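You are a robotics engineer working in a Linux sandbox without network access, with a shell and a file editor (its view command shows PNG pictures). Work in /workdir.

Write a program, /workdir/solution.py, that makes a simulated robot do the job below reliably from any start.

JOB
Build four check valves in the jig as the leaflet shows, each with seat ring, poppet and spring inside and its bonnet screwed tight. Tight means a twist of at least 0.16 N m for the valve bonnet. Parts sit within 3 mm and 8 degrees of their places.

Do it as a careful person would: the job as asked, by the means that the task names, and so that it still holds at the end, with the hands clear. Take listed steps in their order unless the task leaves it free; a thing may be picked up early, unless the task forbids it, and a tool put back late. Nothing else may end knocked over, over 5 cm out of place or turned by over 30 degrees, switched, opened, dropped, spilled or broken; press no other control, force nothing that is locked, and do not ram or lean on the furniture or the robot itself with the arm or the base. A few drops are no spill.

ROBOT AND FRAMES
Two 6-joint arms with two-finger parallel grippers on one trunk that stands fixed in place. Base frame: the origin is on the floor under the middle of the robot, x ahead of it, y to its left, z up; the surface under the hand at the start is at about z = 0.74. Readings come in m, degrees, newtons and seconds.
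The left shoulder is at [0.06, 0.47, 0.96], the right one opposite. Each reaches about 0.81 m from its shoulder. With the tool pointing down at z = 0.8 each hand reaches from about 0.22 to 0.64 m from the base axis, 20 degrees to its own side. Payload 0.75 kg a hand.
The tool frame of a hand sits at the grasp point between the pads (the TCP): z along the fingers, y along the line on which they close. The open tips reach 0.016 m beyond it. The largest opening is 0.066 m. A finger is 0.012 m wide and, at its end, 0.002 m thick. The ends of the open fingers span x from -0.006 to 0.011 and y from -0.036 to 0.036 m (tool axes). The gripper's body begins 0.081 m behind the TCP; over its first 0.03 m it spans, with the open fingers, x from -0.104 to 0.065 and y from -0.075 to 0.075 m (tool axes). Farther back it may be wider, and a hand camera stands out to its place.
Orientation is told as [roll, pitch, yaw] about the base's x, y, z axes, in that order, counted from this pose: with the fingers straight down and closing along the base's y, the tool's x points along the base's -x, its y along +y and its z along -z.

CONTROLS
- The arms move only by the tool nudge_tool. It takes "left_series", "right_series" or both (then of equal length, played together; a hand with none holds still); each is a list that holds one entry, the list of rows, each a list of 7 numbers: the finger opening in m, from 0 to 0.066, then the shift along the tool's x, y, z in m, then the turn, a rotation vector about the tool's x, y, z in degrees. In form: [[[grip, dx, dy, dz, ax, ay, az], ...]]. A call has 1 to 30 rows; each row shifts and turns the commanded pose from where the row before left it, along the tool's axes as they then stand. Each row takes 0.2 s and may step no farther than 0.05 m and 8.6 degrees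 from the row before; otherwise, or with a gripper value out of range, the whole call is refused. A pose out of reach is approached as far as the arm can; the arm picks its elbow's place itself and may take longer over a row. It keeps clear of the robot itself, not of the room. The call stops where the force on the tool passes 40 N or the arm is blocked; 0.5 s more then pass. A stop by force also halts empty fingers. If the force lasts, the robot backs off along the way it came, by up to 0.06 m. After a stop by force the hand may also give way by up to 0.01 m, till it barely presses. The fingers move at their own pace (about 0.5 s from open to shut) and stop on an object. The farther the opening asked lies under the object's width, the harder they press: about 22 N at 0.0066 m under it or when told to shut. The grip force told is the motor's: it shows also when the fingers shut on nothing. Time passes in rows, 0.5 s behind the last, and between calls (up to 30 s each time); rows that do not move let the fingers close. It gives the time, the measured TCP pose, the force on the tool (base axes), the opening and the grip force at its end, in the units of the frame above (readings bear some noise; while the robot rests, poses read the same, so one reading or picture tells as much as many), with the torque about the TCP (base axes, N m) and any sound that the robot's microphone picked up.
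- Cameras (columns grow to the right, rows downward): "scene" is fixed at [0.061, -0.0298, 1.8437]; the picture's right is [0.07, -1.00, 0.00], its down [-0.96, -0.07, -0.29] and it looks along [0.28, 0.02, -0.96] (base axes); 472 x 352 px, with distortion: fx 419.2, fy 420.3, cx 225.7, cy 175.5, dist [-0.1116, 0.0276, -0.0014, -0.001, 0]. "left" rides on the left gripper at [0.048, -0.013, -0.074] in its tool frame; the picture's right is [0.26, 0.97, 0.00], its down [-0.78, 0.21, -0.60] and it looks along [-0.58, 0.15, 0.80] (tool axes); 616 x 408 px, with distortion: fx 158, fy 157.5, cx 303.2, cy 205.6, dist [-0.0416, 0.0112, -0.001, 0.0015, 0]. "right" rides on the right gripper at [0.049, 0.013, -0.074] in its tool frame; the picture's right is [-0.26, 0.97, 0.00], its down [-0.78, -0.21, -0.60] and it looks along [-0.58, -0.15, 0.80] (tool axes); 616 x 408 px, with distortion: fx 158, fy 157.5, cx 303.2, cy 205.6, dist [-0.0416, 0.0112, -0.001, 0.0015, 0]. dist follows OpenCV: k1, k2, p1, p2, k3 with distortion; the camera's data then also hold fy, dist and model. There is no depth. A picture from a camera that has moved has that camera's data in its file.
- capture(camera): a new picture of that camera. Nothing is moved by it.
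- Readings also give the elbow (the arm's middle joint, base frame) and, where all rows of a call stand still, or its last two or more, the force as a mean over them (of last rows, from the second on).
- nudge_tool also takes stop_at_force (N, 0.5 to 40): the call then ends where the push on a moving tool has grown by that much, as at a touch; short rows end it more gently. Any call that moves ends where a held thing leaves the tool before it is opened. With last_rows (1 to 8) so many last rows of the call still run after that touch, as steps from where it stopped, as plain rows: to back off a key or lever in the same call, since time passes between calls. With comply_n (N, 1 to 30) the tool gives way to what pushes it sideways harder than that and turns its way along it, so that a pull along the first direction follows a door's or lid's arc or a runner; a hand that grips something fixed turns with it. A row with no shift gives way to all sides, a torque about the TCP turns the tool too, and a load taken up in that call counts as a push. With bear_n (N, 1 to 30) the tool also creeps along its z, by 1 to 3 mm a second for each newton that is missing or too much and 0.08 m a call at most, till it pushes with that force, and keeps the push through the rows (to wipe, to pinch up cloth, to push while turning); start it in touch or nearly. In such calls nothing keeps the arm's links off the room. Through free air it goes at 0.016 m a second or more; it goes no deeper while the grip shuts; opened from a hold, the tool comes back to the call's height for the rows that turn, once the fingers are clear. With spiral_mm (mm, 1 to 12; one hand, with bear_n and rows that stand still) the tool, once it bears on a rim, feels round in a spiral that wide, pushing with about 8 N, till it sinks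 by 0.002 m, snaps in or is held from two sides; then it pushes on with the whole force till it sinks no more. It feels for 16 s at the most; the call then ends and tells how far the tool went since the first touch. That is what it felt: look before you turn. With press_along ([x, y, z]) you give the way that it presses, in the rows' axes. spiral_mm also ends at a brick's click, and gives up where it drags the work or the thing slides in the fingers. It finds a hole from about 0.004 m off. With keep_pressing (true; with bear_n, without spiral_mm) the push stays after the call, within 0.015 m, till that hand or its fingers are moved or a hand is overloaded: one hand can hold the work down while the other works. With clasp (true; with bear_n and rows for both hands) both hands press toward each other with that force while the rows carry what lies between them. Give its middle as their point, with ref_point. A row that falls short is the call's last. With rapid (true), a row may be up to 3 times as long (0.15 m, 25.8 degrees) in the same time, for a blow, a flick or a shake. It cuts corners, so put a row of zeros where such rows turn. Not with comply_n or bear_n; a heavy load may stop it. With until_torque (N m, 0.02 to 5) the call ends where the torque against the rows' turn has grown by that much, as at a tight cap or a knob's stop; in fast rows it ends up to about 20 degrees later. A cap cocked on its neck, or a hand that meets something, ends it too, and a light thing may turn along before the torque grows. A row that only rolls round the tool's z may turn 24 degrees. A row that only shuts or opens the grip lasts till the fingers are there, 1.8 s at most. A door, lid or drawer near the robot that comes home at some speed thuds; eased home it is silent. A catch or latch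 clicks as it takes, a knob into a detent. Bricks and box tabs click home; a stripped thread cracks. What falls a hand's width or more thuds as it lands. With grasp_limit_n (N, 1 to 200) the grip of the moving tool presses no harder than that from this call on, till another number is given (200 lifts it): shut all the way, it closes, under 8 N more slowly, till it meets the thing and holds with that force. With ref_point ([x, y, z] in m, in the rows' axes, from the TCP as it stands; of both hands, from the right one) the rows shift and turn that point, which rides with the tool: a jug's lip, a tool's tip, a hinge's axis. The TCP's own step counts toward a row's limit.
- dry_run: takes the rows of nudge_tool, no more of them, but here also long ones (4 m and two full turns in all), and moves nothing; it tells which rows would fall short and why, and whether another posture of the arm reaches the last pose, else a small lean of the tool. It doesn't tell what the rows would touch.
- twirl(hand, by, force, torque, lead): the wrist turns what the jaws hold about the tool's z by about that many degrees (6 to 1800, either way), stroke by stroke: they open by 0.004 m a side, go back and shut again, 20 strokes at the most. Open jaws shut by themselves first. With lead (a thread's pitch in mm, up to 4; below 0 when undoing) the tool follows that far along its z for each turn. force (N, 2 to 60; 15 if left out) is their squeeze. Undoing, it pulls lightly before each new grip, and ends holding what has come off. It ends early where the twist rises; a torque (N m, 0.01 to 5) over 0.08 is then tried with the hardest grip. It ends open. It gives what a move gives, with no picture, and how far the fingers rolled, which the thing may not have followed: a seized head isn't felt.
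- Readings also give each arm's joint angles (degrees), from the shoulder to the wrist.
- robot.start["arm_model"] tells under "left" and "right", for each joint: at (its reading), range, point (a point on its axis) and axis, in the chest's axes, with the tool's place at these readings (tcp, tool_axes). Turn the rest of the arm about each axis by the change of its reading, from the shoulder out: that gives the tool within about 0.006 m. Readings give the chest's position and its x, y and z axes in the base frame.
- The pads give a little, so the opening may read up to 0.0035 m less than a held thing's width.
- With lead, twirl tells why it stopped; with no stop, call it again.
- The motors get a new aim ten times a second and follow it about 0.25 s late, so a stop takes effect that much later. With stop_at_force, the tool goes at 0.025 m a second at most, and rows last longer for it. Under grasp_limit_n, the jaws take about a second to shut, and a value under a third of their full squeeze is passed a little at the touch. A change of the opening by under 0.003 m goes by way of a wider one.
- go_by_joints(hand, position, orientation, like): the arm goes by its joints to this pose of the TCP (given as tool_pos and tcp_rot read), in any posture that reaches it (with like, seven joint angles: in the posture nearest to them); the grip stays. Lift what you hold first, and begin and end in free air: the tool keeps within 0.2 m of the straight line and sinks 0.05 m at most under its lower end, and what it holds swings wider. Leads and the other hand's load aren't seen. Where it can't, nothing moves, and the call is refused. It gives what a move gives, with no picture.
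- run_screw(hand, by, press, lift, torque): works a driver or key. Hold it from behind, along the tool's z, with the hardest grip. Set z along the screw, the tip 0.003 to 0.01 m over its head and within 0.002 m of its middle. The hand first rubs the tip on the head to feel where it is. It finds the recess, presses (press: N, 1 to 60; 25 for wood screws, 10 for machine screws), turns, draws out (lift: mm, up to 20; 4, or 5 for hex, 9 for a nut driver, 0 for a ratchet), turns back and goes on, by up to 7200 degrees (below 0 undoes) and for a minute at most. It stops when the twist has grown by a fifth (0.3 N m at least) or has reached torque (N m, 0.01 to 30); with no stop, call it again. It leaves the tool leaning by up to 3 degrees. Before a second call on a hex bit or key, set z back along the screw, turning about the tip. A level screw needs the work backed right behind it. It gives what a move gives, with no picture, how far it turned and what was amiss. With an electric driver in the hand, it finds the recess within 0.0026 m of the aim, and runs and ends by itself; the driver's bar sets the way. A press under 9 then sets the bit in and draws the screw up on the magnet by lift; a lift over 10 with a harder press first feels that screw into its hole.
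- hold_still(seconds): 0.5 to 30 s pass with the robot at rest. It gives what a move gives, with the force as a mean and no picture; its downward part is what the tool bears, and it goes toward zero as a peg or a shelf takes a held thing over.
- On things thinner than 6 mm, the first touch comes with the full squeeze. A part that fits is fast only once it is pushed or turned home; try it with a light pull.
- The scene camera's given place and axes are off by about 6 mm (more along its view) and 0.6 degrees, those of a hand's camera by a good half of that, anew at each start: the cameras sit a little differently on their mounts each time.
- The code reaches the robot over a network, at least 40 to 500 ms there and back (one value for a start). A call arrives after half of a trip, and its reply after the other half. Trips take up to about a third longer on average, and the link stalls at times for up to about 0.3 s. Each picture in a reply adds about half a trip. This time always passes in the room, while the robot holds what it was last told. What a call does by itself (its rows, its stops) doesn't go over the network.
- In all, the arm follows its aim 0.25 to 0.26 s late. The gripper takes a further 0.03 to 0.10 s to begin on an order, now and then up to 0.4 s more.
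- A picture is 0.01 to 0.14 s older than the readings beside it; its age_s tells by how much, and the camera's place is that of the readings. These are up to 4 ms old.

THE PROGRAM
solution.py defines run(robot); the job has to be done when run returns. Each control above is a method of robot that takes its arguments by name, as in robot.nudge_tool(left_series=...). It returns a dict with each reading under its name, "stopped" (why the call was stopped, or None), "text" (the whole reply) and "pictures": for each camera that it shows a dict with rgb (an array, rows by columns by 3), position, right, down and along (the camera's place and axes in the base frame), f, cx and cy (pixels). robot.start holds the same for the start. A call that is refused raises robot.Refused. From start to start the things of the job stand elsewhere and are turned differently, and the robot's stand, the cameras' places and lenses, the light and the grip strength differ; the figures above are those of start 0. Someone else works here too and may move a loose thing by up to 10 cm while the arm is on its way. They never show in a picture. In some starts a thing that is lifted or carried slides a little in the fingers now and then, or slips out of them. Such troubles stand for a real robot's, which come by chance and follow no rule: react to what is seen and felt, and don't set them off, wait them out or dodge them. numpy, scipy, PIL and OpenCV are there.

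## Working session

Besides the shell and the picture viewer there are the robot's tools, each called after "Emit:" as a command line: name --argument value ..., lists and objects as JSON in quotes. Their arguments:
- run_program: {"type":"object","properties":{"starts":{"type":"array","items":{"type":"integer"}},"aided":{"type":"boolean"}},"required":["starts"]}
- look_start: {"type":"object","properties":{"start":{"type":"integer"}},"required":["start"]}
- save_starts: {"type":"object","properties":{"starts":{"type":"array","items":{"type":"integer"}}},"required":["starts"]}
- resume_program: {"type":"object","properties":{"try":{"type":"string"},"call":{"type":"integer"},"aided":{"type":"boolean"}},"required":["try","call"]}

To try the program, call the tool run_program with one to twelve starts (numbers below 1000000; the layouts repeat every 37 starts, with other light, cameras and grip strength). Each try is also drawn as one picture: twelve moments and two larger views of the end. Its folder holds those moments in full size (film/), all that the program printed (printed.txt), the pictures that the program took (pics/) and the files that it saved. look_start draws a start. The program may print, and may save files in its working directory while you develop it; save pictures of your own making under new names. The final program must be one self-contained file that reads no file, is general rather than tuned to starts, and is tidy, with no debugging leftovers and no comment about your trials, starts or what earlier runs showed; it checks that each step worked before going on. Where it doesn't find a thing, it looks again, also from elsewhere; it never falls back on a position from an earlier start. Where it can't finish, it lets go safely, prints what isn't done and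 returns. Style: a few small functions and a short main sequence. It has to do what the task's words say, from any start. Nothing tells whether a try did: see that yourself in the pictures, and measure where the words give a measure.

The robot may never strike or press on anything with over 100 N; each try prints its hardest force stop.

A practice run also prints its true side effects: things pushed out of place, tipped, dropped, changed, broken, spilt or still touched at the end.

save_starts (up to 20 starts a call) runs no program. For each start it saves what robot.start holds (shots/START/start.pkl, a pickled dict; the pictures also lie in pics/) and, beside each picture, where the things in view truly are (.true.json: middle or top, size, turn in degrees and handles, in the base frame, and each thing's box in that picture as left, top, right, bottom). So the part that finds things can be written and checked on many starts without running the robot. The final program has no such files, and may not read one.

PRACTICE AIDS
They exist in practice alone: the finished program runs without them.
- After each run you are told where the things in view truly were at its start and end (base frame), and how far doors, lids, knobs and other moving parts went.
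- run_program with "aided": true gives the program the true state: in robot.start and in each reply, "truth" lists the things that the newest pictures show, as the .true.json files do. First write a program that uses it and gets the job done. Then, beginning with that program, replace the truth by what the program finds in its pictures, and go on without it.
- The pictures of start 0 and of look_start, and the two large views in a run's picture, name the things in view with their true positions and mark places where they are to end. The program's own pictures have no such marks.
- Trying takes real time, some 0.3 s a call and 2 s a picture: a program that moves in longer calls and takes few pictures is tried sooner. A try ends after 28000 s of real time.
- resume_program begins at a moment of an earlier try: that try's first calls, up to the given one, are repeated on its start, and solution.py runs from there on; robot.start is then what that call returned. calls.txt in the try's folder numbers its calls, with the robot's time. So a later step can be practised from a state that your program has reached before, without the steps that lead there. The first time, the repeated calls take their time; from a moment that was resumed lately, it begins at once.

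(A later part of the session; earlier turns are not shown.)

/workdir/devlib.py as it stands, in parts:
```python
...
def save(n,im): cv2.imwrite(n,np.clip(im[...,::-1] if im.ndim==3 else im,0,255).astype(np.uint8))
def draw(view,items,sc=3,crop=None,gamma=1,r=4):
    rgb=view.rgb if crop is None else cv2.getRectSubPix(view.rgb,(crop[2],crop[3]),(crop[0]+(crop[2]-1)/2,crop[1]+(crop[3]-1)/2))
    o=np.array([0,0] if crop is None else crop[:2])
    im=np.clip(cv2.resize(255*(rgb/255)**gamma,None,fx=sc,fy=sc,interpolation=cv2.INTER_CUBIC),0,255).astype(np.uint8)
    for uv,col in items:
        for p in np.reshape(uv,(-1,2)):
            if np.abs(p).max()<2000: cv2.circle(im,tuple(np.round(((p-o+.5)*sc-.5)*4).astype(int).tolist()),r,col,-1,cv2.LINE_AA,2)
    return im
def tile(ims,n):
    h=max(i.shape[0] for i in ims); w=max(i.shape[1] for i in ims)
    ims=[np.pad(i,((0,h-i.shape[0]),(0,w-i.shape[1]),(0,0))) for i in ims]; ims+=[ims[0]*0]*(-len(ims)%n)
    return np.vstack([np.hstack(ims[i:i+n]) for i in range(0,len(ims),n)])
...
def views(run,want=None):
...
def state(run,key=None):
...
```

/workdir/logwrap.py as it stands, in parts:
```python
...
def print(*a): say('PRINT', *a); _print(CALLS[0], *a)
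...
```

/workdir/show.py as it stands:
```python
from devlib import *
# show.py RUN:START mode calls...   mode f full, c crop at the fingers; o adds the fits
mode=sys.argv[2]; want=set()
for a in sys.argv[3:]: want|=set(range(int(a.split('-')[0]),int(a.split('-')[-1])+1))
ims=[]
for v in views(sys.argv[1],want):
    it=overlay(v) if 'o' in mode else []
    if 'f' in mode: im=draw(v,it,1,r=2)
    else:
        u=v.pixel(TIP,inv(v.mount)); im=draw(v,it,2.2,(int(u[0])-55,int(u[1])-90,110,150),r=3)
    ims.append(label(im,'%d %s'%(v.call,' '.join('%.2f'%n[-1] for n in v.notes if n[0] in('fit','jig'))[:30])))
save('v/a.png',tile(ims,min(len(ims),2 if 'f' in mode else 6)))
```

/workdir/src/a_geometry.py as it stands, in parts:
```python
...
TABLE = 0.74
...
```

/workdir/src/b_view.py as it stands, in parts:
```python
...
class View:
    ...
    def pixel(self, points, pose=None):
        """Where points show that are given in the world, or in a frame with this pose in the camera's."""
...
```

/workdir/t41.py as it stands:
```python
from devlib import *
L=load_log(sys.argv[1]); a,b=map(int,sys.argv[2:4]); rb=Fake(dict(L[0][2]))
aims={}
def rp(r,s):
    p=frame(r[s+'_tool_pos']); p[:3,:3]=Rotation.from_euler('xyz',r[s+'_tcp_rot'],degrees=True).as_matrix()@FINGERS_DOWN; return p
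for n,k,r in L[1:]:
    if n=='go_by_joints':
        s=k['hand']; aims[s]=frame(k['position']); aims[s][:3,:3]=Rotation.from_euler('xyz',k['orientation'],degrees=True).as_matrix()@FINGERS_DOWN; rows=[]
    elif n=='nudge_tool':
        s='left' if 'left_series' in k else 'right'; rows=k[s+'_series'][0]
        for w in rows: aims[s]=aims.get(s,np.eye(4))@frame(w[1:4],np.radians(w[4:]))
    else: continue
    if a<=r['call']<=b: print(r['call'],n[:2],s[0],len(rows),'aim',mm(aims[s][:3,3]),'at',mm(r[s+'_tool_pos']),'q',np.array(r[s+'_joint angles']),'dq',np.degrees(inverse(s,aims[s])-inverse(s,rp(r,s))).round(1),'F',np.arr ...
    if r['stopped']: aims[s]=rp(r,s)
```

Emit:
run_program --starts '[0,1,3,4,5,6]' --aided true

```text
start 0: the program ran to its end; ended at 1352 s after 798 calls; force stops 0; side effects: cv spring on the floor; picture: runs/026_start0/film.png
truly, at the start (base frame, m): valve body middle [0.386, 0.234, 0.764], turned -102.0 degrees; valve body middle [0.511, 0.287, 0.764], turned 156.0 degrees; valve body middle [0.421, 0.019, 0.76], turned 100.0 degrees; valve body middle [0.524, 0.226, 0.764], turned 111.0 degrees; seat ring middle [0.562, -0.267, 0.748], turned 81.0 degrees; seat ring middle [0.688, -0.278, 0.744], turned 95.0 degrees; seat ring middle [0.403, 0.076, 0.744], turned 74.0 degrees; seat ring middle [0.68, -0.393, 0.744], turned -109.0 degrees; poppet middle [0.381, -0.145, 0.753], turned -110.0 degrees; poppet middle [0.396, -0.092, 0.753], turned 54.0 degrees; poppet middle [0.419, -0.033, 0.753], turned 46.0 degrees; poppet middle [0.348, -0.012, 0.753], turned 1.0 degrees; valve spring middle [0.321, -0.277, 0.75], turned -176.0 degrees; valve spring middle [0.606, 0.021, 0.75], turned 62.0 degrees;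 valve spring middle [0.697, -0.338, 0.75], turned -63.0 degrees; valve spring middle [0.439, -0.078, 0.75], turned 112.0 degrees
truly, at the end (base frame, m): valve body middle [0.524, 0.085, 0.772], turned -90.0 degrees; valve body middle [0.524, 0.021, 0.772], turned 150.0 degrees; valve body middle [0.523, -0.042, 0.772], turned 90.0 degrees; valve body middle [0.524, -0.105, 0.772], turned 90.0 degrees; poppet middle [0.525, -0.105, 0.787], turned -116.0 degrees; poppet middle [0.525, 0.085, 0.787], turned 31.0 degrees; valve spring middle [0.321, -0.277, 0.75], turned -176.0 degrees; valve spring middle [0.522, -0.043, 0.79], turned -40.0 degrees; valve spring middle [0.524, 0.022, 0.79], turned 110.0 degrees; valve bonnet middle [0.383, 0.126, 0.763], turned 169.0 degrees; valve bonnet middle [0.34, 0.048, 0.763], turned 151.0 degrees; valve bonnet middle [0.349, 0.368, 0.763], turned 30.0 degrees; valve bonnet middle [0.526, 0.38, 0.763], turned -178.0 degrees; blue hose plug middle [0.391, 0.418, 0.748], turned 90.0 degrees; short divider strip middle [0.418, -0.525, 0.771], turned -90.0 degrees; blue kit tray middle [0.474, -0.265, 0.746], turned -90.0 degrees
569 trying again: the spring is no longer where it was
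667 trying again: the spring is no longer where it was
685 trying again: the spring is no longer where it was
694 trying again: the spring is no longer where it was
709 trying again: the spring is no longer where it was
718 trying again: the spring is no longer where it was
733 trying again: the spring is no longer where it was
742 trying again: the spring is no longer where it was
757 trying again: the spring is no longer where it was
764 trying again: the spring is no longer where it was
773 trying again: the spring is no longer where it was
788 trying again: the spring is no longer where it was
788 not done: the spring is no longer where it was

start 1: the program ran to its end; ended at 1877 s after 1082 calls; force stops 0; side effects: none; picture: runs/026_start1/film.png
truly, at the start (base frame, m): valve body middle [0.359, 0.04, 0.76], turned -26.0 degrees; valve body middle [0.318, -0.038, 0.76], turned 168.0 degrees; valve body middle [0.557, 0.258, 0.764], turned -174.0 degrees; valve body middle [0.596, 0.054, 0.76], turned 1.0 degrees; seat ring middle [0.607, -0.118, 0.744], turned 48.0 degrees; seat ring middle [0.32, -0.391, 0.744], turned -17.0 degrees; seat ring middle [0.412, -0.17, 0.744], turned 170.0 degrees; seat ring middle [0.351, -0.101, 0.744], turned 160.0 degrees; poppet middle [0.668, -0.376, 0.753], turned -111.0 degrees; poppet middle [0.444, -0.477, 0.753], turned 28.0 degrees; poppet middle [0.394, -0.028, 0.753], turned 118.0 degrees; poppet middle [0.381, -0.312, 0.757], turned 101.0 degrees; valve spring middle [0.651, -0.303, 0.75], turned -53.0 degrees; valve spring middle [0.361, -0.466, 0.75], turned -158.0 degrees; valve spring middle [0.484, -0.483, 0.75], turned -50.0 degrees; valve spring middle [0.372, -0.366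, 0.754], turned -141.0 degrees
truly, at the end (base frame, m): valve body middle [0.524, 0.035, 0.772], turned -30.0 degrees; valve body middle [0.525, -0.092, 0.772], turned 150.0 degrees; valve body middle [0.524, -0.157, 0.772], turned 150.0 degrees; valve body middle [0.524, -0.028, 0.772], turned -34.0 degrees; poppet middle [0.524, 0.036, 0.787], turned -86.0 degrees; poppet middle [0.523, -0.157, 0.787], turned 120.0 degrees; poppet middle [0.525, -0.092, 0.787], turned 106.0 degrees; valve spring middle [0.524, 0.036, 0.79], turned -93.0 degrees; valve spring middle [0.525, -0.093, 0.79], turned -123.0 degrees; valve spring middle [0.524, -0.156, 0.79], turned 54.0 degrees; valve bonnet middle [0.444, 0.204, 0.767], turned 133.0 degrees; valve bonnet middle [0.524, -0.028, 0.803], turned 101.0 degrees; valve bonnet middle [0.313, 0.192, 0.763], turned -33.0 degrees; valve bonnet middle [0.436, 0.306, 0.763], turned -165.0 degrees; blue hose plug middle [0.391, 0.368, 0.748], turned 90.0 degrees; blue hose plug middle [0.391, 0.422, 0.748], turned 90.0 degrees
410 trying again: there is no longer room to grip the seat ring from this side
466 trying again: the poppet is no longer where it was
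654 trying again: the spring is no longer where it was
875 trying again: the bonnet is not yet tight
901 trying again: the bonnet is not yet tight
918 trying again: the bonnet is not yet tight
934 trying again: the bonnet is not yet tight
960 trying again: the bonnet is not yet tight
974 trying again: the bonnet is not yet tight
990 trying again: the bonnet is not yet tight
1009 trying again: the bonnet is not yet tight
1026 trying again: the bonnet is not yet tight
1040 trying again: the bonnet is not yet tight
1058 trying again: the bonnet is not yet tight
1075 trying again: the bonnet is not yet tight
1075 not done: the bonnet is not yet tight

start 3: the program ran to its end; ended at 2396 s after 1282 calls; force stops 0; side effects: cv spring on the floor; picture: runs/026_start3/film.png
truly, at the start (base frame, m): valve body middle [0.412, 0.045, 0.76], turned -1.0 degrees; valve body middle [0.423, -0.046, 0.76], turned 44.0 degrees; valve body middle [0.396, 0.188, 0.76], turned 28.0 degrees; valve body middle [0.76, 0.297, 0.76], turned 93.0 degrees; seat ring middle [0.417, 0.132, 0.744], turned 138.0 degrees; seat ring middle [0.337, -0.064, 0.744], turned 95.0 degrees; seat ring middle [0.311, 0.046, 0.744], turned -68.0 degrees; seat ring middle [0.517, -0.338, 0.744], turned 147.0 degrees; poppet middle [0.365, 0.004, 0.753], turned 132.0 degrees; poppet middle [0.642, -0.382, 0.753], turned -3.0 degrees; poppet middle [0.607, -0.082, 0.753], turned -88.0 degrees; poppet middle [0.421, -0.239, 0.757], turned -125.0 degrees; valve spring middle [0.37, 0.113, 0.75], turned 18.0 degrees; valve spring middle [0.366, -0.248, 0.754], turned -147.0 degrees; valve spring middle [0.615, -0.017, 0.75], turned -150.0 degrees; valve spring middle [0.433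, -0.137, 0.754], turned -146.0 degrees
truly, at the end (base frame, m): valve body middle [0.524, 0.008, 0.772], turned -30.0 degrees; valve body middle [0.524, -0.057, 0.772], turned 30.0 degrees; valve body middle [0.524, 0.071, 0.772], turned 30.0 degrees; valve body middle [0.525, 0.136, 0.772], turned 30.0 degrees; poppet middle [0.524, 0.136, 0.787], turned 41.0 degrees; valve spring middle [0.524, 0.01, 0.79], turned 8.0 degrees; valve spring middle [0.524, -0.056, 0.79], turned -137.0 degrees; valve spring middle [0.524, 0.072, 0.79], turned 176.0 degrees; valve bonnet middle [0.518, 0.336, 0.767], turned -60.0 degrees; valve bonnet middle [0.319, 0.383, 0.763], turned -114.0 degrees; valve bonnet middle [0.491, 0.434, 0.763], turned 85.0 degrees; valve bonnet middle [0.571, 0.26, 0.767], turned -83.0 degrees; short divider strip middle [0.418, -0.475, 0.771], turned -90.0 degrees; blue hose plug middle [0.391, 0.468, 0.748], turned 90.0 degrees; short divider strip middle [0.456, -0.475, 0.771], turned -90.0 degrees; black kit tray middle [0.474, 0.295, 0.746], turned -90.0 degrees
197 trying again: the way is out of the left arm's reach
630 trying again: the spring is no longer where it was
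1180 not done: no spring is to be found within reach

start 4: the program ran to its end; ended at 2240 s after 1351 calls; force stops 0; side effects: none; picture: runs/026_start4/film.png
truly, at the start (base frame, m): valve body middle [0.315, 0.235, 0.76], turned 167.0 degrees; valve body middle [0.363, -0.186, 0.76], turned 138.0 degrees; valve body middle [0.605, -0.148, 0.76], turned 116.0 degrees; valve body middle [0.48, 0.288, 0.76], turned -86.0 degrees; seat ring middle [0.324, -0.068, 0.744], turned -153.0 degrees; seat ring middle [0.418, -0.053, 0.744], turned -172.0 degrees; seat ring middle [0.606, -0.047, 0.744], turned 118.0 degrees; seat ring middle [0.363, -0.293, 0.748], turned 155.0 degrees; poppet middle [0.427, -0.206, 0.753], turned 32.0 degrees; poppet middle [0.402, -0.509, 0.753], turned -86.0 degrees; poppet middle [0.549, -0.335, 0.757], turned 78.0 degrees; poppet middle [0.372, -0.416, 0.757], turned -122.0 degrees; valve spring middle [0.336, -0.535, 0.75], turned 4.0 degrees; valve spring middle [0.547, -0.287, 0.754], turned 8.0 degrees; valve spring middle [0.743, -0.442, 0.75], turned 92.0 degrees; valve spring middle [0.654, -0.405, 0.75], turned 74.0 degrees
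truly, at the end (base frame, m): valve body middle [0.524, -0.206, 0.772], turned 88.0 degrees; valve body middle [0.524, -0.014, 0.772], turned 146.0 degrees; valve body middle [0.524, -0.078, 0.772], turned 151.0 degrees; valve body middle [0.524, -0.143, 0.772], turned -90.0 degrees; seat ring middle [0.524, -0.014, 0.77], turned -87.0 degrees; seat ring middle [0.524, -0.077, 0.77], turned 152.0 degrees; seat ring middle [0.523, -0.143, 0.77], turned 151.0 degrees; valve spring middle [0.524, -0.078, 0.79], turned 16.0 degrees; valve spring middle [0.523, -0.206, 0.79], turned -13.0 degrees; valve spring middle [0.523, -0.143, 0.79], turned 116.0 degrees; valve bonnet middle [0.332, -0.008, 0.763], turned -168.0 degrees; valve bonnet middle [0.385, 0.269, 0.763], turned -145.0 degrees; valve bonnet middle [0.524, -0.014, 0.803], turned -173.0 degrees; valve bonnet middle [0.532, 0.168, 0.767], turned -162.0 degrees; blue hose plug middle [0.391, 0.372, 0.748], turned 90.0 degrees; blue hose plug middle [0.391, 0.318, 0.748], turned 90.0 degrees
269 trying again: the body does not go in
286 trying again: the body is no longer where it was
502 trying again: the body does not go in
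649 trying again: the seat ring is no longer where it was
669 trying again: the seat ring is no longer where it was
689 trying again: the seat ring is no longer where it was
1166 trying again: the bonnet is not yet tight
1185 trying again: the bonnet is not yet tight
1201 trying again: the bonnet is not yet tight
1217 trying again: the bonnet is not yet tight
1233 trying again: the bonnet is not yet tight
1248 trying again: the bonnet is not yet tight
1263 trying again: the bonnet is not yet tight
1280 trying again: the bonnet is not yet tight
1296 trying again: the bonnet is not yet tight
1311 trying again: the bonnet is not yet tight
1329 trying again: the bonnet is not yet tight
1344 trying again: the bonnet is not yet tight
1344 not done: the bonnet is not yet tight

start 5: the program ran to its end; ended at 1017 s after 543 calls; force stops 0; side effects: none; picture: runs/026_start5/film.png
truly, at the start (base frame, m): valve body middle [0.457, 0.126, 0.76], turned 163.0 degrees; valve body middle [0.504, 0.286, 0.764], turned -15.0 degrees; valve body middle [0.563, 0.177, 0.764], turned 111.0 degrees; valve body middle [0.697, 0.295, 0.76], turned 100.0 degrees; seat ring middle [0.402, 0.101, 0.744], turned 92.0 degrees; seat ring middle [0.42, -0.104, 0.744], turned -63.0 degrees; seat ring middle [0.331, -0.084, 0.744], turned 173.0 degrees; seat ring middle [0.443, 0.057, 0.744], turned 26.0 degrees; poppet middle [0.387, -0.395, 0.753], turned 69.0 degrees; poppet middle [0.587, -0.327, 0.757], turned -94.0 degrees; poppet middle [0.581, -0.155, 0.753], turned -80.0 degrees; poppet middle [0.414, -0.148, 0.753], turned 20.0 degrees; valve spring middle [0.515, -0.153, 0.75], turned 11.0 degrees; valve spring middle [0.353, 0.02, 0.75], turned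 -26.0 degrees; valve spring middle [0.373, -0.136, 0.75], turned 151.0 degrees; valve spring middle [0.602, -0.401, 0.75], turned 179.0 degrees
truly, at the end (base frame, m): valve body middle [0.524, -0.042, 0.772], turned 150.0 degrees; valve body middle [0.524, 0.022, 0.772], turned -30.0 degrees; valve body middle [0.524, 0.086, 0.772], turned 90.0 degrees; valve body middle [0.524, -0.106, 0.772], turned 90.0 degrees; seat ring middle [0.524, 0.085, 0.77], turned 68.0 degrees; seat ring middle [0.525, -0.106, 0.77], turned -52.0 degrees; seat ring middle [0.524, 0.022, 0.77], turned 29.0 degrees; poppet middle [0.524, -0.043, 0.787], turned 123.0 degrees; poppet middle [0.587, -0.327, 0.757], turned -94.0 degrees; poppet middle [0.524, 0.022, 0.787], turned 9.0 degrees; valve spring middle [0.353, 0.02, 0.75], turned -26.0 degrees; valve spring middle [0.373, -0.136, 0.75], turned 151.0 degrees; valve bonnet middle [0.299, 0.303, 0.763], turned 157.0 degrees; valve bonnet middle [0.527, 0.379, 0.763], turned 58.0 degrees; valve bonnet middle [0.352, 0.105, 0.763], turned -152.0 degrees; valve bonnet middle [0.408, 0.001, 0.763], turned -148.0 degrees
171 trying again: the body is no longer where it was
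428 trying again: the poppet is no longer where it was
437 trying again: the poppet is no longer where it was
446 trying again: the poppet is no longer where it was
457 trying again: the poppet is no longer where it was
466 trying again: the poppet is no longer where it was
477 trying again: the poppet is no longer where it was
486 trying again: the poppet is no longer where it was
495 trying again: the poppet is no longer where it was
504 trying again: the poppet is no longer where it was
515 trying again: the poppet is no longer where it was
524 trying again: the poppet is no longer where it was
533 trying again: the poppet is no longer where it was
533 not done: the poppet is no longer where it was

start 6: the program ran to its end; ended at 2914 s after 1685 calls; force stops 0; side effects: cv spring on the floor; picture: runs/026_start6/film.png
truly, at the start (base frame, m): valve body middle [0.311, 0.367, 0.76], turned -177.0 degrees; valve body middle [0.384, 0.307, 0.764], turned 61.0 degrees; valve body middle [0.403, 0.113, 0.76], turned 8.0 degrees; valve body middle [0.663, 0.338, 0.76], turned -138.0 degrees; seat ring middle [0.436, 0.031, 0.744], turned -170.0 degrees; seat ring middle [0.462, 0.098, 0.744], turned -178.0 degrees; seat ring middle [0.678, -0.267, 0.744], turned -25.0 degrees; seat ring middle [0.61, -0.071, 0.744], turned -41.0 degrees; poppet middle [0.414, -0.01, 0.753], turned -65.0 degrees; poppet middle [0.382, -0.075, 0.753], turned -17.0 degrees; poppet middle [0.429, -0.06, 0.753], turned -29.0 degrees; poppet middle [0.388, -0.364, 0.753], turned -18.0 degrees; valve spring middle [0.738, -0.284, 0.75], turned -45.0 degrees; valve spring middle [0.606, 0.03, 0.75], turned -146.0 degrees; valve spring middle [0.378,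 -0.29, 0.754], turned 128.0 degrees; valve spring middle [0.334, -0.357, 0.75], turned 120.0 degrees
truly, at the end (base frame, m): valve body middle [0.525, 0.136, 0.772], turned 150.0 degrees; valve body middle [0.524, 0.071, 0.772], turned 30.0 degrees; valve body middle [0.524, 0.008, 0.772], turned 31.0 degrees; valve body middle [0.523, -0.056, 0.772], turned 150.0 degrees; poppet middle [0.524, 0.008, 0.787], turned -61.0 degrees; poppet middle [0.405, -0.105, 0.748], turned -106.0 degrees; poppet middle [0.524, -0.056, 0.787], turned -29.0 degrees; poppet middle [0.388, -0.364, 0.753], turned -18.0 degrees; valve spring middle [0.738, -0.284, 0.75], turned -45.0 degrees; valve spring middle [0.378, -0.29, 0.754], turned 128.0 degrees; valve spring middle [0.334, -0.357, 0.75], turned 120.0 degrees; valve bonnet middle [0.453, 0.33, 0.767], turned 82.0 degrees; valve bonnet middle [0.416, 0.418, 0.763], turned 4.0 degrees; valve bonnet middle [0.503, 0.274, 0.767], turned 115.0 degrees; valve bonnet middle [0.442, 0.234, 0.767], turned -82.0 degrees; short divider strip middle [0.418, -0.475, 0.771], turned -90.0 degrees
152 trying again: the way is out of the left arm's reach
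461 trying again: the poppet is no longer where it was
563 trying again: the poppet is no longer where it was
665 trying again: the poppet is no longer where it was
767 trying again: the poppet is no longer where it was
869 trying again: the poppet is no longer where it was
971 trying again: the poppet is no longer where it was
1073 trying again: the poppet is no longer where it was
1175 trying again: the poppet is no longer where it was
1277 trying again: the poppet is no longer where it was
1379 trying again: the poppet is no longer where it was
1481 trying again: the poppet is no longer where it was
1583 trying again: the poppet is no longer where it was
1583 not done: the poppet is no longer where it was
```

```bash
cd /workdir; for s in 0 3 6; do echo == $s; sed -n '1,/STEP fit/p' runs/026_start$s/log.txt | cut -c1-170 | grep -v survey; done; grep -h END runs/026*/log.txt
```

```text
== 0
86 STEP clear_behind_jig t=151
86  pick spring left (45, np.int64(-45)) [615.3  13.1 742. ] yaw 0.0 tilt 0.0
92    loose [612.   13.  740.8] yaw 0.0 tilt 0.0 0.68 T[-6.  8.] z[-12.   9.] tilt 0 yaw 62.0
94    loose [613.1  12.5 740.8] yaw -0.0 tilt 0.0 0.77 T[-7.1  8.5] z[-12.   9.] tilt 0 yaw 62.0
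96    loose [613.3  12.5 740.6] yaw -0.0 tilt 0.0 0.77 T[-7.3  8.5] z[-12.   9.] tilt 0 yaw 62.0
98    load [ 1.6 -0.2 -0.1] change [-0.4  0.1 -0.2] [-0.1 -0.  -0. ] 0.85 w 14.1 T[-7.4  7.8] z[-12.  10.] tilt 1 yaw 64.0
98    gripped 14.1 21.3 [607.8  12.5 737.6]
98  set_down [ 290. -192.  740.] (np.int64(-65),)
103    load [ 2.3 -0.1  0.5] change [ 0.1  0.1 -0.9] [ 0.1  0.  -0. ] 0.81 w 14.1 T[-2.9  1. ] z[ 8. 29.] tilt 0 yaw 46.0
103    lower from [-0.1 -1.  16.3]
107    lowered to [ 0.3  0.2 -3.2] [-3.2 10.6  4.3]
108    ! nudge_tool None ['heard: thud, thud, thud, thud']
109 STEP fit body 2 t=196
== 3
58 STEP clear_behind_jig t=110
58  pick poppet right (35, np.int64(35)) [606.8 -76.8 742. ] yaw 0.0 tilt 0.0
61    loose [606.4 -76.7 741.7] yaw -0.0 tilt 0.0 0.68 T[ 0.6 -5.3] z[-12.  14.] tilt 0 yaw -88.0
63    loose [606.3 -76.9 741.5] yaw -0.0 tilt 0.0 0.76 T[ 0.7 -5.1] z[-12.  14.] tilt 0 yaw -88.0
65    loose [606.2 -76.8 741.4] yaw -0.0 tilt 0.0 0.69 T[ 0.8 -5.2] z[-12.  14.] tilt 0 yaw -88.0
67    load [0.  0.5 1.4] change [ 0.5  1.  -0. ] [ 0.1  0.1 -0. ] 0.79 w 8.8 T[ 0.9 -5.7] z[-12.  15.] tilt 1 yaw -89.0
67    gripped 8.8 22.5 [600.7 -76.8 741.4]
67  set_down [306. 112. 740.] (np.int64(60),)
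72    load [0.  0.3 1.3] change [ 0.1 -0.2  0.1] [ 0.1 -0.1 -0. ] 0.78 w 8.8 T[ 2.8 -2.8] z[ 3. 30.] tilt 1 yaw -64.0
72    lower from [ 0.2  0.8 14.6]
76    lowered to [-0.5 -0.2 -0.5] [ -6.8 -15.3   5.4]
78  pick spring right (45, np.int64(50)) [615.1 -13.8 742. ] yaw 0.0 tilt 0.0
81    loose [612.8 -12.2 741.1] yaw 0.0 tilt 0.0 0.71 T[ 2.2 -4.8] z[-12.   9.] tilt 0 yaw -150.0
83    loose [613.7 -11.6 740.6] yaw 0.0 tilt 0.0 0.83 T[ 1.3 -5.4] z[-12.   9.] tilt 0 yaw -150.0
85    loose [613.8 -11.4 740.7] yaw 0.0 tilt 0.0 0.83 T[ 1.2 -5.6] z[-12.   9.] tilt 0 yaw -150.0
87    load [ 0.8 -0.5  3. ] change [2.7 2.4 0. ] [0. 0. 0.] 0.50 w 13.9 T[-0.8 -6.9] z[-11.  11.] tilt 1 yaw -152.0
87    gripped 13.9 21.4 [608.3 -11.4 737.7]
87  set_down [290. 208. 740.] (np.int64(55),)
92    load [-0.1 -0.5  2.3] change [0.1 0.1 1.1] [0. 0. 0.] 0.82 w 13.9 T[ 1.9 -3.8] z[ 3. 24.] tilt 1 yaw -147.0
92    lower from [-0.9 -0.2 13.2]
96    lowered to [ 1.5  3.2 11.9] [ 1.8  6.1 -0.2]
97    ! nudge_tool None ['heard: thud, thud']
98 STEP fit body 1 t=191
== 6
58 STEP clear_behind_jig t=100
58  pick seat ring right (30, np.int64(20)) [609.6 -69.  742. ] yaw 0.0 tilt 0.0
61    loose [610.1 -68.3 740.2] yaw -0.0 tilt 0.0 0.71 T[-0.1 -2.7] z[-12.  -4.] tilt 0 yaw -41.0
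63    loose [610.1 -68.4 739.5] yaw 0.0 tilt 0.0 0.64 T[-0.1 -2.6] z[-12.  -4.] tilt 0 yaw -41.0
68      settle True 5 [-0.2  0.  -0. ]
69    loose [610.4 -68.3 739.9] yaw 0.0 tilt 0.0 0.54 T[-0.4 -2.7] z[-12.  -4.] tilt 0 yaw -41.0
71    load [-1.7 -0.4  0.8] change [1.5 0.1 0.3] [ 0.1 -0.2 -0. ] 0.60 w 19.6 T[-1.9 -3.9] z[-11.  -3.] tilt 0 yaw -41.0
71    gripped 19.6 24.0 [604.9 -68.3 729.6]
71  set_down [370.  32. 740.] (np.int64(50),)
76    load [-1.8 -0.5  0.3] change [-0.2 -0.2  0.5] [-0.1  0.6  0. ] 0.70 w 19.6 T[-0.8 -3. ] z[1. 9.] tilt 0 yaw -11.0
76    lower from [-0.2 -1.  13.3]
82    lowered to [0.9 1.1 0.5] [-4.2 -3.3  6.5]
84  pick spring left (35, np.int64(-35)) [605.2  34.6 742. ] yaw 0.0 tilt 0.0
91    loose [602.3  35.  741.2] yaw -0.0 tilt 0.0 0.55 T[ 3.7 -5. ] z[-12.   9.] tilt 0 yaw -146.0
93    loose [602.6  34.9 740.5] yaw -0.0 tilt 0.0 0.60 T[ 3.4 -4.9] z[-12.   9.] tilt 0 yaw -146.0
98    loose [603.2  34.7 741. ] yaw -0.0 tilt 0.0 0.62 T[ 2.8 -4.7] z[-12.   9.] tilt 0 yaw -146.0
100    load [-0.8 -0.3 -1.7] change [-0.8  0.1 -0. ] [-0.2 -0.  -0. ] 0.71 w 13.9 T[ 3.9 -5.4] z[-12.   9.] tilt 0 yaw -146.0
100    gripped 13.9 23.6 [597.7  34.7 738. ]
100  set_down [ 290. -128.  740.] (np.int64(-65),)
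105    load [-1.  -0.3 -1.8] change [ 0.1 -0.   0.2] [-0.1 -0.1 -0. ] 0.76 w 13.9 T[ 2.4 -3.1] z[ 0. 21.] tilt 0 yaw -177.0
105    lower from [-0.4  1.1 13.7]
111    lowered to [ 0.7 -2.7  1.1] [-3.6 12.9  6. ]
113    ! nudge_tool None ['heard: thud']
113 STEP fit body 1 t=194
798 END real 1707 s
1082 END real 2546 s
1282 END real 2973 s
1351 END real 3410 s
543 END real 1275 s
1685 END real 3530 s
```

```bash
cd /workdir && python - <<'E'
from devlib import *
ims=[]
for run,c in (('26:0',103),('26:3',92),('26:6',105)):
    v=next(views(run,{c})); B=state(run)
    it=[(v.pixel(np.c_[np.full(40,x),np.linspace(-.4,.4,40),np.full(40,TABLE)]),col) for x,col in ((.29,(255,0,0)),(.31,(255,255,0)))]
    ims.append(draw(v,it,1,r=4)); print(B.jig[:3,3])
save('v/a.png',tile(ims,2))
E
python t41.py 26:3 90 98
```

```text
[ 0.5307 -0.0186  0.752 ]
[0.5231 0.0447 0.752 ]
[0.5244 0.042  0.752 ]
90 nu r 17 aim [288.4 202.5 791.6] at [288.5 194.5 779.6] q [ 75.1  63.1   0.   50.8 -33.7  26.8  43.6] dq [ 0.2  0.2 -2.1  0.4  0.6 -0.3] F [ -4. -23.   6.] 
91 nu r 5 aim [288.4 203.3 792. ] at [288.5 197.  780.4] q [ 75.2  63.7   0.   49.6 -33.1  27.5  43.2] dq [ 0.2 -0.2 -1.4 -0.3  0.3  0.2] F [ -5. -23.   5.] 
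93 nu r 4 aim [288.7 203.8 788.5] at [288.8 199.  777.7] q [ 75.3  64.6   0.   48.5 -34.   27.8  44. ] dq [ 0.1 -0.5 -0.4 -0.4 -0.4  0.2] F [ -3. -17.   6.] 
94 nu r 4 aim [293.8 208.  817.9] at [290.4 198.8 777.7] q [ 75.2  64.6   0.   48.3 -33.9  27.8  44. ] dq [-0.1 -3.3  0.3 -0.7 -0.7  0.5] F [  2.  15. -10.] 
95 nu r 4 aim [290.9 208.7 815.1] at [289.7 200.  778.8] q [ 75.2  64.6   0.   48.4 -33.8  27.3  43.9] dq [ 0.1 -2.9  0.  -0.6 -0.1  0.5] F [ 4. 22. -7.] 
96 nu r 4 aim [289.7 204.  793.7] at [290.5 200.  778.9] q [ 75.2  64.5   0.   48.6 -35.2  27.   45.2] dq [ 0.1 -1.2 -0.2  0.6  0.2 -0.7] F [ 2.  6. -0.] 
97 nu r 3 aim [289.7 204.  793.7] at [290.  199.3 777.5] q [ 75.3  64.5   0.   48.8 -35.1  27.   45.3] dq [ 0.1 -1.2 -0.3  0.5  0.2 -0.8] F [ 1.  6. -1.] 
98 nu r 8 aim [292.2 208.1 858.6] at [290.4 201.2 818.5] q [ 75.4  60.3   0.   49.4 -32.6  29.8  42.7] dq [-0.1 -3.2 -0.2  0.9  0.1 -1.3] F [ 6. 25. -9.] 
```

View /workdir/v/a.png

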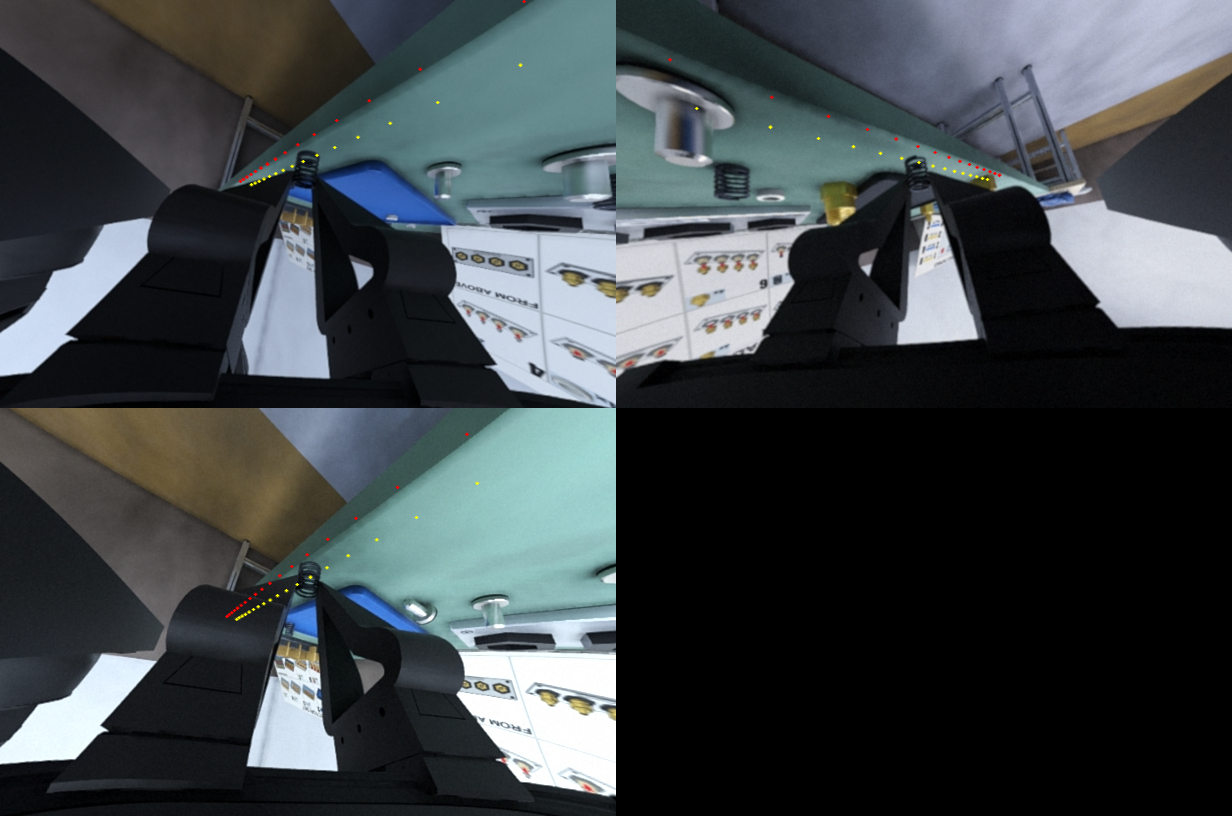

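```bash
cd /workdir && sed -n '/STEP fit bonnet/,$p' runs/026_start1/log.txt | cut -c1-150 | head -75
```

```text
686 STEP fit bonnet 2 t=1170
686  pick bonnet left (30, np.int64(-20)) [672.6 304.1 742. ] yaw 10.0 tilt 0.0
691    loose [671.1 306.1 738.6] yaw 14.2 tilt 0.0 0.74 
693    loose [671.2 306.  738.1] yaw 14.2 tilt 0.0 0.77 
696    loose [670.9 305.6 737.9] yaw 14.6 tilt 0.0 0.70 
698    load [ 0.8  0.1 -1. ] change [-0.6  0.4 -0.1] [-0.4 -0.4  0. ] 0.67 w 33.9 
698    gripped 33.9 24.3 [665.4 305.6 734.9]
698  insert 2 -45
703    load [2.3 0.  1.7] change [ 0.2 -0.1 -3.1] [-0.3 -0.7 -0. ] 0.71 w 33.5 
703    target [-0.6 -0.3] 0.69 jig 0.91 off [ 0.3 -0.3  0.6] AT [ 1.   0.1 50.2]
705    load [2.3 0.  1.6] change [ 0.  -0.   0.1] [-0.1 -0.3 -0. ] 0.71 w 33.5 
705    target [-0.6 -0.3] 0.70 jig 0.90 off [ 0.4 -0.   0.7] AT [ 0.2  0.7 44.4]
706    lower from [-0.  -0.5 42.4]
708      wiggle [529.2 -30.1 810.6] [ 2.9 -3.9  0.1]
709      wiggled (0.004,) [529.3 -27.6 810.2] [-17.6  18.8  -2.9]
712      wiggle [528.8 -29.4 809.1] [-20.6  22.    5.2]
713      wiggled (0.004,) [528.4 -28.  799.8] [-12.6  14.6   0.3]
716    lowered to [ 0.2 -1.  32.8] [ 25.2 -25.   -5.8]
717    load [2.2 0.  1.3] change [-0.3  0.1  0.4] [ 0.3  0.9 -0.2] 0.73 w 33.5 
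717    target [ 0.  -0.2] 0.52 jig 0.95 off [ 0.5 -0.3  0.6] AT [ 0.1 -0.2 33. ]
720    CONFIRM bonnet 2 [-0.2  0.8 32.3] yaw 15.7 tilt 0.0 0.51 
720 STEP screw 2 t=1233
720  strokes 2 right [25, np.int64(50)]
727    CONFIRM bonnet 2 [-0.3  0.8 32.7] yaw 15.9 tilt 0.0 0.53 
734    twist -0.01 w 33.9 hd 20.4
742    twist 0.05 w 33.9 hd 20.3
750    twist -0.06 w 33.5 hd 20.0
758    twist -0.02 w 33.9 hd 20.2
764    twist -0.00 w 33.9 hd 19.9
769    twist 0.01 w 33.9 hd 20.2
777    twist -0.03 w 33.9 hd 20.2
785    twist 0.02 w 33.9 hd 20.1
792    twist 0.03 w 33.5 hd 20.3
799    twist -0.04 w 33.5 hd 20.5
807    twist -0.00 w 33.5 hd 20.4
815    twist -0.05 w 33.5 hd 20.3
824    twist -0.06 w 33.5 hd 20.3
832    twist 0.04 w 33.9 hd 20.2
838    twist 0.01 w 33.9 hd 20.4
845    twist 0.02 w 33.5 hd 20.2
850    twist 0.01 w 33.5 hd 20.2
858    twist -0.18 w 33.9 hd 20.8
870    ! nudge_tool stopped in row 9 (right hand): the torque grew by the amount asked; the commanded pose is now the measured one []
870    twist -0.15 w 34.7 hd 66.0
871    twist -0.43 w 35.1 hd 64.6
871    twist -0.43 w 35.1 hd 64.6
871    twist -0.43 w 35.1 hd 64.6
875    CONFIRM bonnet 2 [-0.  -0.1 32. ] yaw 1.6 tilt 0.0 0.21 
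875 PRINT trying again: the bonnet is not yet tight
875  strokes 2 right [25, np.int64(50)]
878    CONFIRM bonnet 2 [ 0.  -0.3 32.7] yaw 29.6 tilt 0.0 0.28 
887    twist 0.06 w 33.5 hd 20.4
895    ! nudge_tool stopped in row 7 (right hand): the torque grew by the amount asked; the commanded pose is now the measured one []
895    twist -0.04 w 33.5 hd 72.2
896    twist -0.06 w 33.5 hd 70.3
897    twist -0.49 w 33.9 hd 68.6
897    twist -0.49 w 33.9 hd 68.6
901    CONFIRM bonnet 2 [-0.1  0.4 33.2] yaw 11.0 tilt 0.0 0.25 
901 PRINT trying again: the bonnet is not yet tight
901  strokes 2 right [25, np.int64(50)]
904    CONFIRM bonnet 2 [-0.  -0.  32.9] yaw 10.6 tilt 0.0 0.29 
913    ! nudge_tool stopped in row 4 (right hand): the torque grew by the amount asked; the commanded pose is now the measured one []
913    twist -0.03 w 33.5 hd 70.1
914    twist -0.38 w 33.9 hd 68.9
914    twist -0.38 w 33.9 hd 68.9
914    twist -0.38 w 33.9 hd 68.9
918    CONFIRM bonnet 2 [-0.2  0.5 32.9] yaw 11.0 tilt 0.0 0.26 
918 PRINT trying again: the bonnet is not yet tight
918  strokes 2 right [25, np.int64(50)]
921    CONFIRM bonnet 2 [ 0.1  0.2 32.9] yaw 10.8 tilt 0.0 0.26 
929    ! nudge_tool stopped in row 4 (right hand): the torque grew by the amount asked; the commanded pose is now the measured one []
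929    twist -0.12 w 33.5 hd 70.6
930    twist -0.49 w 33.9 hd 68.9
930    twist -0.49 w 33.9 hd 68.9
930    twist -0.49 w 33.9 hd 68.9
```

```bash
cd /workdir && sed -n '/STEP fit bonnet/,$p' runs/026_start4/log.txt | grep -v "loose\|load" | cut -c1-150 | head -50
```

```text
941 STEP fit bonnet 3 t=1527
941  pick bonnet right (25, np.int64(40)) [ 426.5 -112.6  742. ] yaw 10.0 tilt 0.0
950    gripped 33.7 30.8 [ 422.6 -112.3  737.1]
950  insert 3 40
954    target [-0.3  0.3] 0.65 jig 0.95 off [ 0.7 -0.1  0.2] AT [ 0.2 -0.6 53.8]
956    target [-0.3  0.3] 0.72 jig 0.97 off [ 0.6 -0.   0.4] AT [-0.8  0.7 44.3]
957    lower from [-0.1 -0.2 42.2]
961      wiggle [536.  -22.2 801.3] [2.7 1.6 8.5]
962      wiggled (0.004,) [537.8 -21.2 799.3] [14.7 14.6  8.6]
964      wiggle [536.6 -21.8 799.8] [-10.8 -10.4   3.9]
965      wiggled (0.004,) [538.3 -21.1 799.1] [14.1 13.  10.8]
967      wiggle [536.8 -21.9 799.4] [4.3 2.9 7.1]
968      wiggled (0.004,) [538.1 -20.9 798.9] [15.1 13.9 10.1]
970      wiggle [536.8 -21.5 799.2] [6.5 7.  6.7]
971      wiggled (0.004,) [538.1 -21.1 799.1] [14.4 13.4  9.5]
972      wiggle [537.4 -21.3 799.4] [10.8  9.2 -4.5]
973      wiggled (0.005,) [536.6 -17.7 808.9] [11.8 11.7  0.4]
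973    lowered to [ 5.3 -1.2 44.9] [11.8 11.7  0.4]
974    target [-0.7 -0.5] 0.70 jig 0.91 off [0.8 0.2 0.4] AT [ 6.2 -1.8 45.2]
976    target [-0.7 -0.2] 0.76 jig 0.97 off [0.5 0.1 0.4] AT [ 0.2 -0.5 43.5]
978    lower from [-0.1 -0.5 43.9]
985      wiggle [536.3 -22.3 799.3] [-2.9 -1.9  4.6]
986      wiggled (0.004,) [538.8 -21.5 799.3] [14.3 13.   9.4]
987      wiggle [538.4 -21.6 799.5] [11.1 11.1 -0.4]
988      wiggled (0.005,) [536.9 -21.3 801.5] [12.7 13.2 -1.1]
988    lowered to [ 2.3 -1.8 37.8] [12.7 13.2 -1.1]
989    target [-0.8  0. ] 0.77 jig 0.97 off [0.9 0.3 0.6] AT [ 2.1 -2.5 38.1]
991    target [-0.8 -0.3] 0.45 jig 0.97 off [0.7 0.1 0.3] AT [-0.   0.2 42.4]
995    lower from [-0.1 -0.6 43.8]
997      wiggle [535.4 -22.4 807.5] [ -9.6 -10.9   4. ]
998      wiggled (0.004,) [536.1 -22.  799.2] [20.2 19.5  3.2]
1000      wiggle [535.8 -22.1 799.5] [-10.6  -9.4   1.8]
1001      wiggled (0.004,) [537.1 -21.5 799.1] [14.9 15.8  8. ]
1002      wiggle [536.3 -21.8 799.5] [12.9 12.1 -5. ]
1003      wiggled (0.005,) [536.1 -19.5 812.7] [12.9 13.9 -0.3]
1003    lowered to [ 4.2 -1.3 49.1] [12.9 13.9 -0.3]
1004    target [-1.  -0.1] 0.69 jig 0.94 off [0.7 0.2 0.6] AT [ 4.  -1.5 49.3]
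1006    target [-0.7  0. ] 0.75 jig 0.96 off [0.7 0.1 0.4] AT [-0.3  1.5 44.6]
1007    lower from [-0.3  0.4 43.7]
1010      wiggle [536.  -22.7 805.1] [-2.6 -3.   4.4]
1011      wiggled (0.004,) [536.6 -21.7 798.8] [17.9 16.5  5.1]
1013      wiggle [536.3 -21.6 799.1] [-1.1 -1.9  6.5]
1014      wiggled (0.004,) [537.6 -21.2 799.4] [15.9 14.4  9.8]
1015      wiggle [536.7 -21.9 799.3] [23.3 21.5 -5.6]
1016      wiggled (0.005,) [537.1 -17.5 815.3] [10.8 11.2  0.6]
1016    lowered to [ 5.7 -2.1 51.6] [10.8 11.2  0.6]
1017    target [-1. -0.] 0.64 jig 0.91 off [0.6 0.1 0.4] AT [ 5.8 -2.2 51.7]
1019    target [-0.8  0. ] 0.72 jig 0.98 off [0.7 0.1 0.3] AT [-0.7  0.4 43.8]
1020    lower from [-0.2 -0.2 43.5]
1026      wiggle [536.4 -22.3 799. ] [3.8 2.2 5.6]
```

```bash
cd /workdir && sed -n '/STEP fit bonnet/,$p' runs/026_start4/log.txt | grep -v "loose\|wiggle" | cut -c1-150 | sed -n '1,12p;28,66p'; python show.py 26:4 co 956 974 989 991 1017 1019-1040
```

```text
941 STEP fit bonnet 3 t=1527
941  pick bonnet right (25, np.int64(40)) [ 426.5 -112.6  742. ] yaw 10.0 tilt 0.0
950    load [-1.1 -0.4 -0.4] change [ 0.9 -0.   0.3] [ 0.1 -0.4  0.2] 0.77 w 33.7 
950    gripped 33.7 30.8 [ 422.6 -112.3  737.1]
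950  insert 3 40
954    load [-0.9 -0.4 -0.5] change [-0.1  0.   0. ] [ 0.2 -0.1  0.1] 0.67 w 33.7 
954    target [-0.3  0.3] 0.65 jig 0.95 off [ 0.7 -0.1  0.2] AT [ 0.2 -0.6 53.8]
956    load [-0.9 -0.4 -0.6] change [-0.1 -0.   0.1] [-0.  -0.2  0. ] 0.65 w 33.7 
956    target [-0.3  0.3] 0.72 jig 0.97 off [ 0.6 -0.   0.4] AT [-0.8  0.7 44.3]
957    lower from [-0.1 -0.2 42.2]
973    lowered to [ 5.3 -1.2 44.9] [11.8 11.7  0.4]
974    load [-1.  -0.3 -0.8] change [ 0.  -0.1  0.2] [-1.   0.   0.4] 0.48 w 33.7 
1007    lower from [-0.3  0.4 43.7]
1016    lowered to [ 5.7 -2.1 51.6] [10.8 11.2  0.6]
1017    load [-0.9 -0.4 -1.1] change [-0.  0.  0.] [ 0.1  0.2 -0. ] 0.45 w 33.7 
1017    target [-1. -0.] 0.64 jig 0.91 off [0.6 0.1 0.4] AT [ 5.8 -2.2 51.7]
1019    load [-0.8 -0.3 -1.1] change [-0.2 -0.  -0. ] [-0.1  0.2 -0. ] 0.49 w 33.7 
1019    target [-0.8  0. ] 0.72 jig 0.98 off [0.7 0.1 0.3] AT [-0.7  0.4 43.8]
1020    lower from [-0.2 -0.2 43.5]
1033    lowered to [ 1.  -1.6 33.2] [ 1.4 -1.1  6.7]
1034    load [-1.1 -0.4 -1.4] change [-0.1 -0.   0.4] [-0.1  1.1  0.1] 0.70 w 33.7 
1034    target [0.1 0.7] 0.78 jig 0.93 off [0.4 0.1 0.3] AT [ 0.3 -0.3 33.5]
1037    CONFIRM bonnet 3 [ 0.3  0.7 32.6] yaw 41.2 tilt 0.0 0.73 
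1037 STEP screw 3 t=1683
1037  strokes 3 right [30, np.int64(50)]
1040    CONFIRM bonnet 3 [ 0.4  0.4 33. ] yaw 41.3 tilt 0.0 0.78 
1050    twist -0.09 w 33.7 hd 20.2
1055    twist -0.10 w 33.7 hd 20.3
1060    twist -0.00 w 33.7 hd 20.2
1065    twist 0.02 w 33.7 hd 20.0
1072    twist 0.05 w 33.7 hd 20.0
1077    twist -0.06 w 33.7 hd 20.3
1085    twist -0.10 w 33.7 hd 20.3
1091    twist -0.10 w 33.7 hd 20.1
1096    twist 0.05 w 34.0 hd 20.1
1102    twist 0.05 w 34.0 hd 20.0
1107    twist 0.04 w 34.0 hd 20.0
1112    twist 0.01 w 33.7 hd 19.9
1123    twist -0.02 w 33.7 hd 20.2
1130    twist -0.14 w 33.7 hd 20.0
1135    twist -0.18 w 33.7 hd 20.3
1140    twist -0.05 w 33.7 hd 20.0
1146    twist -0.04 w 33.3 hd 20.2
1151    twist 0.08 w 33.7 hd 19.9
1161    ! nudge_tool stopped in row 15 (right hand): the torque grew by the amount asked; the commanded pose is now the measured one []
1161    twist -0.23 w 33.7 hd 34.2
1162    twist -0.50 w 33.7 hd 32.7
1162    twist -0.50 w 33.7 hd 32.7
1162    twist -0.50 w 33.7 hd 32.7
1166    CONFIRM bonnet 3 [-0.2  0.  33. ] yaw 31.3 tilt 0.0 0.36 
1166 PRINT trying again: the bonnet is not yet tight
```

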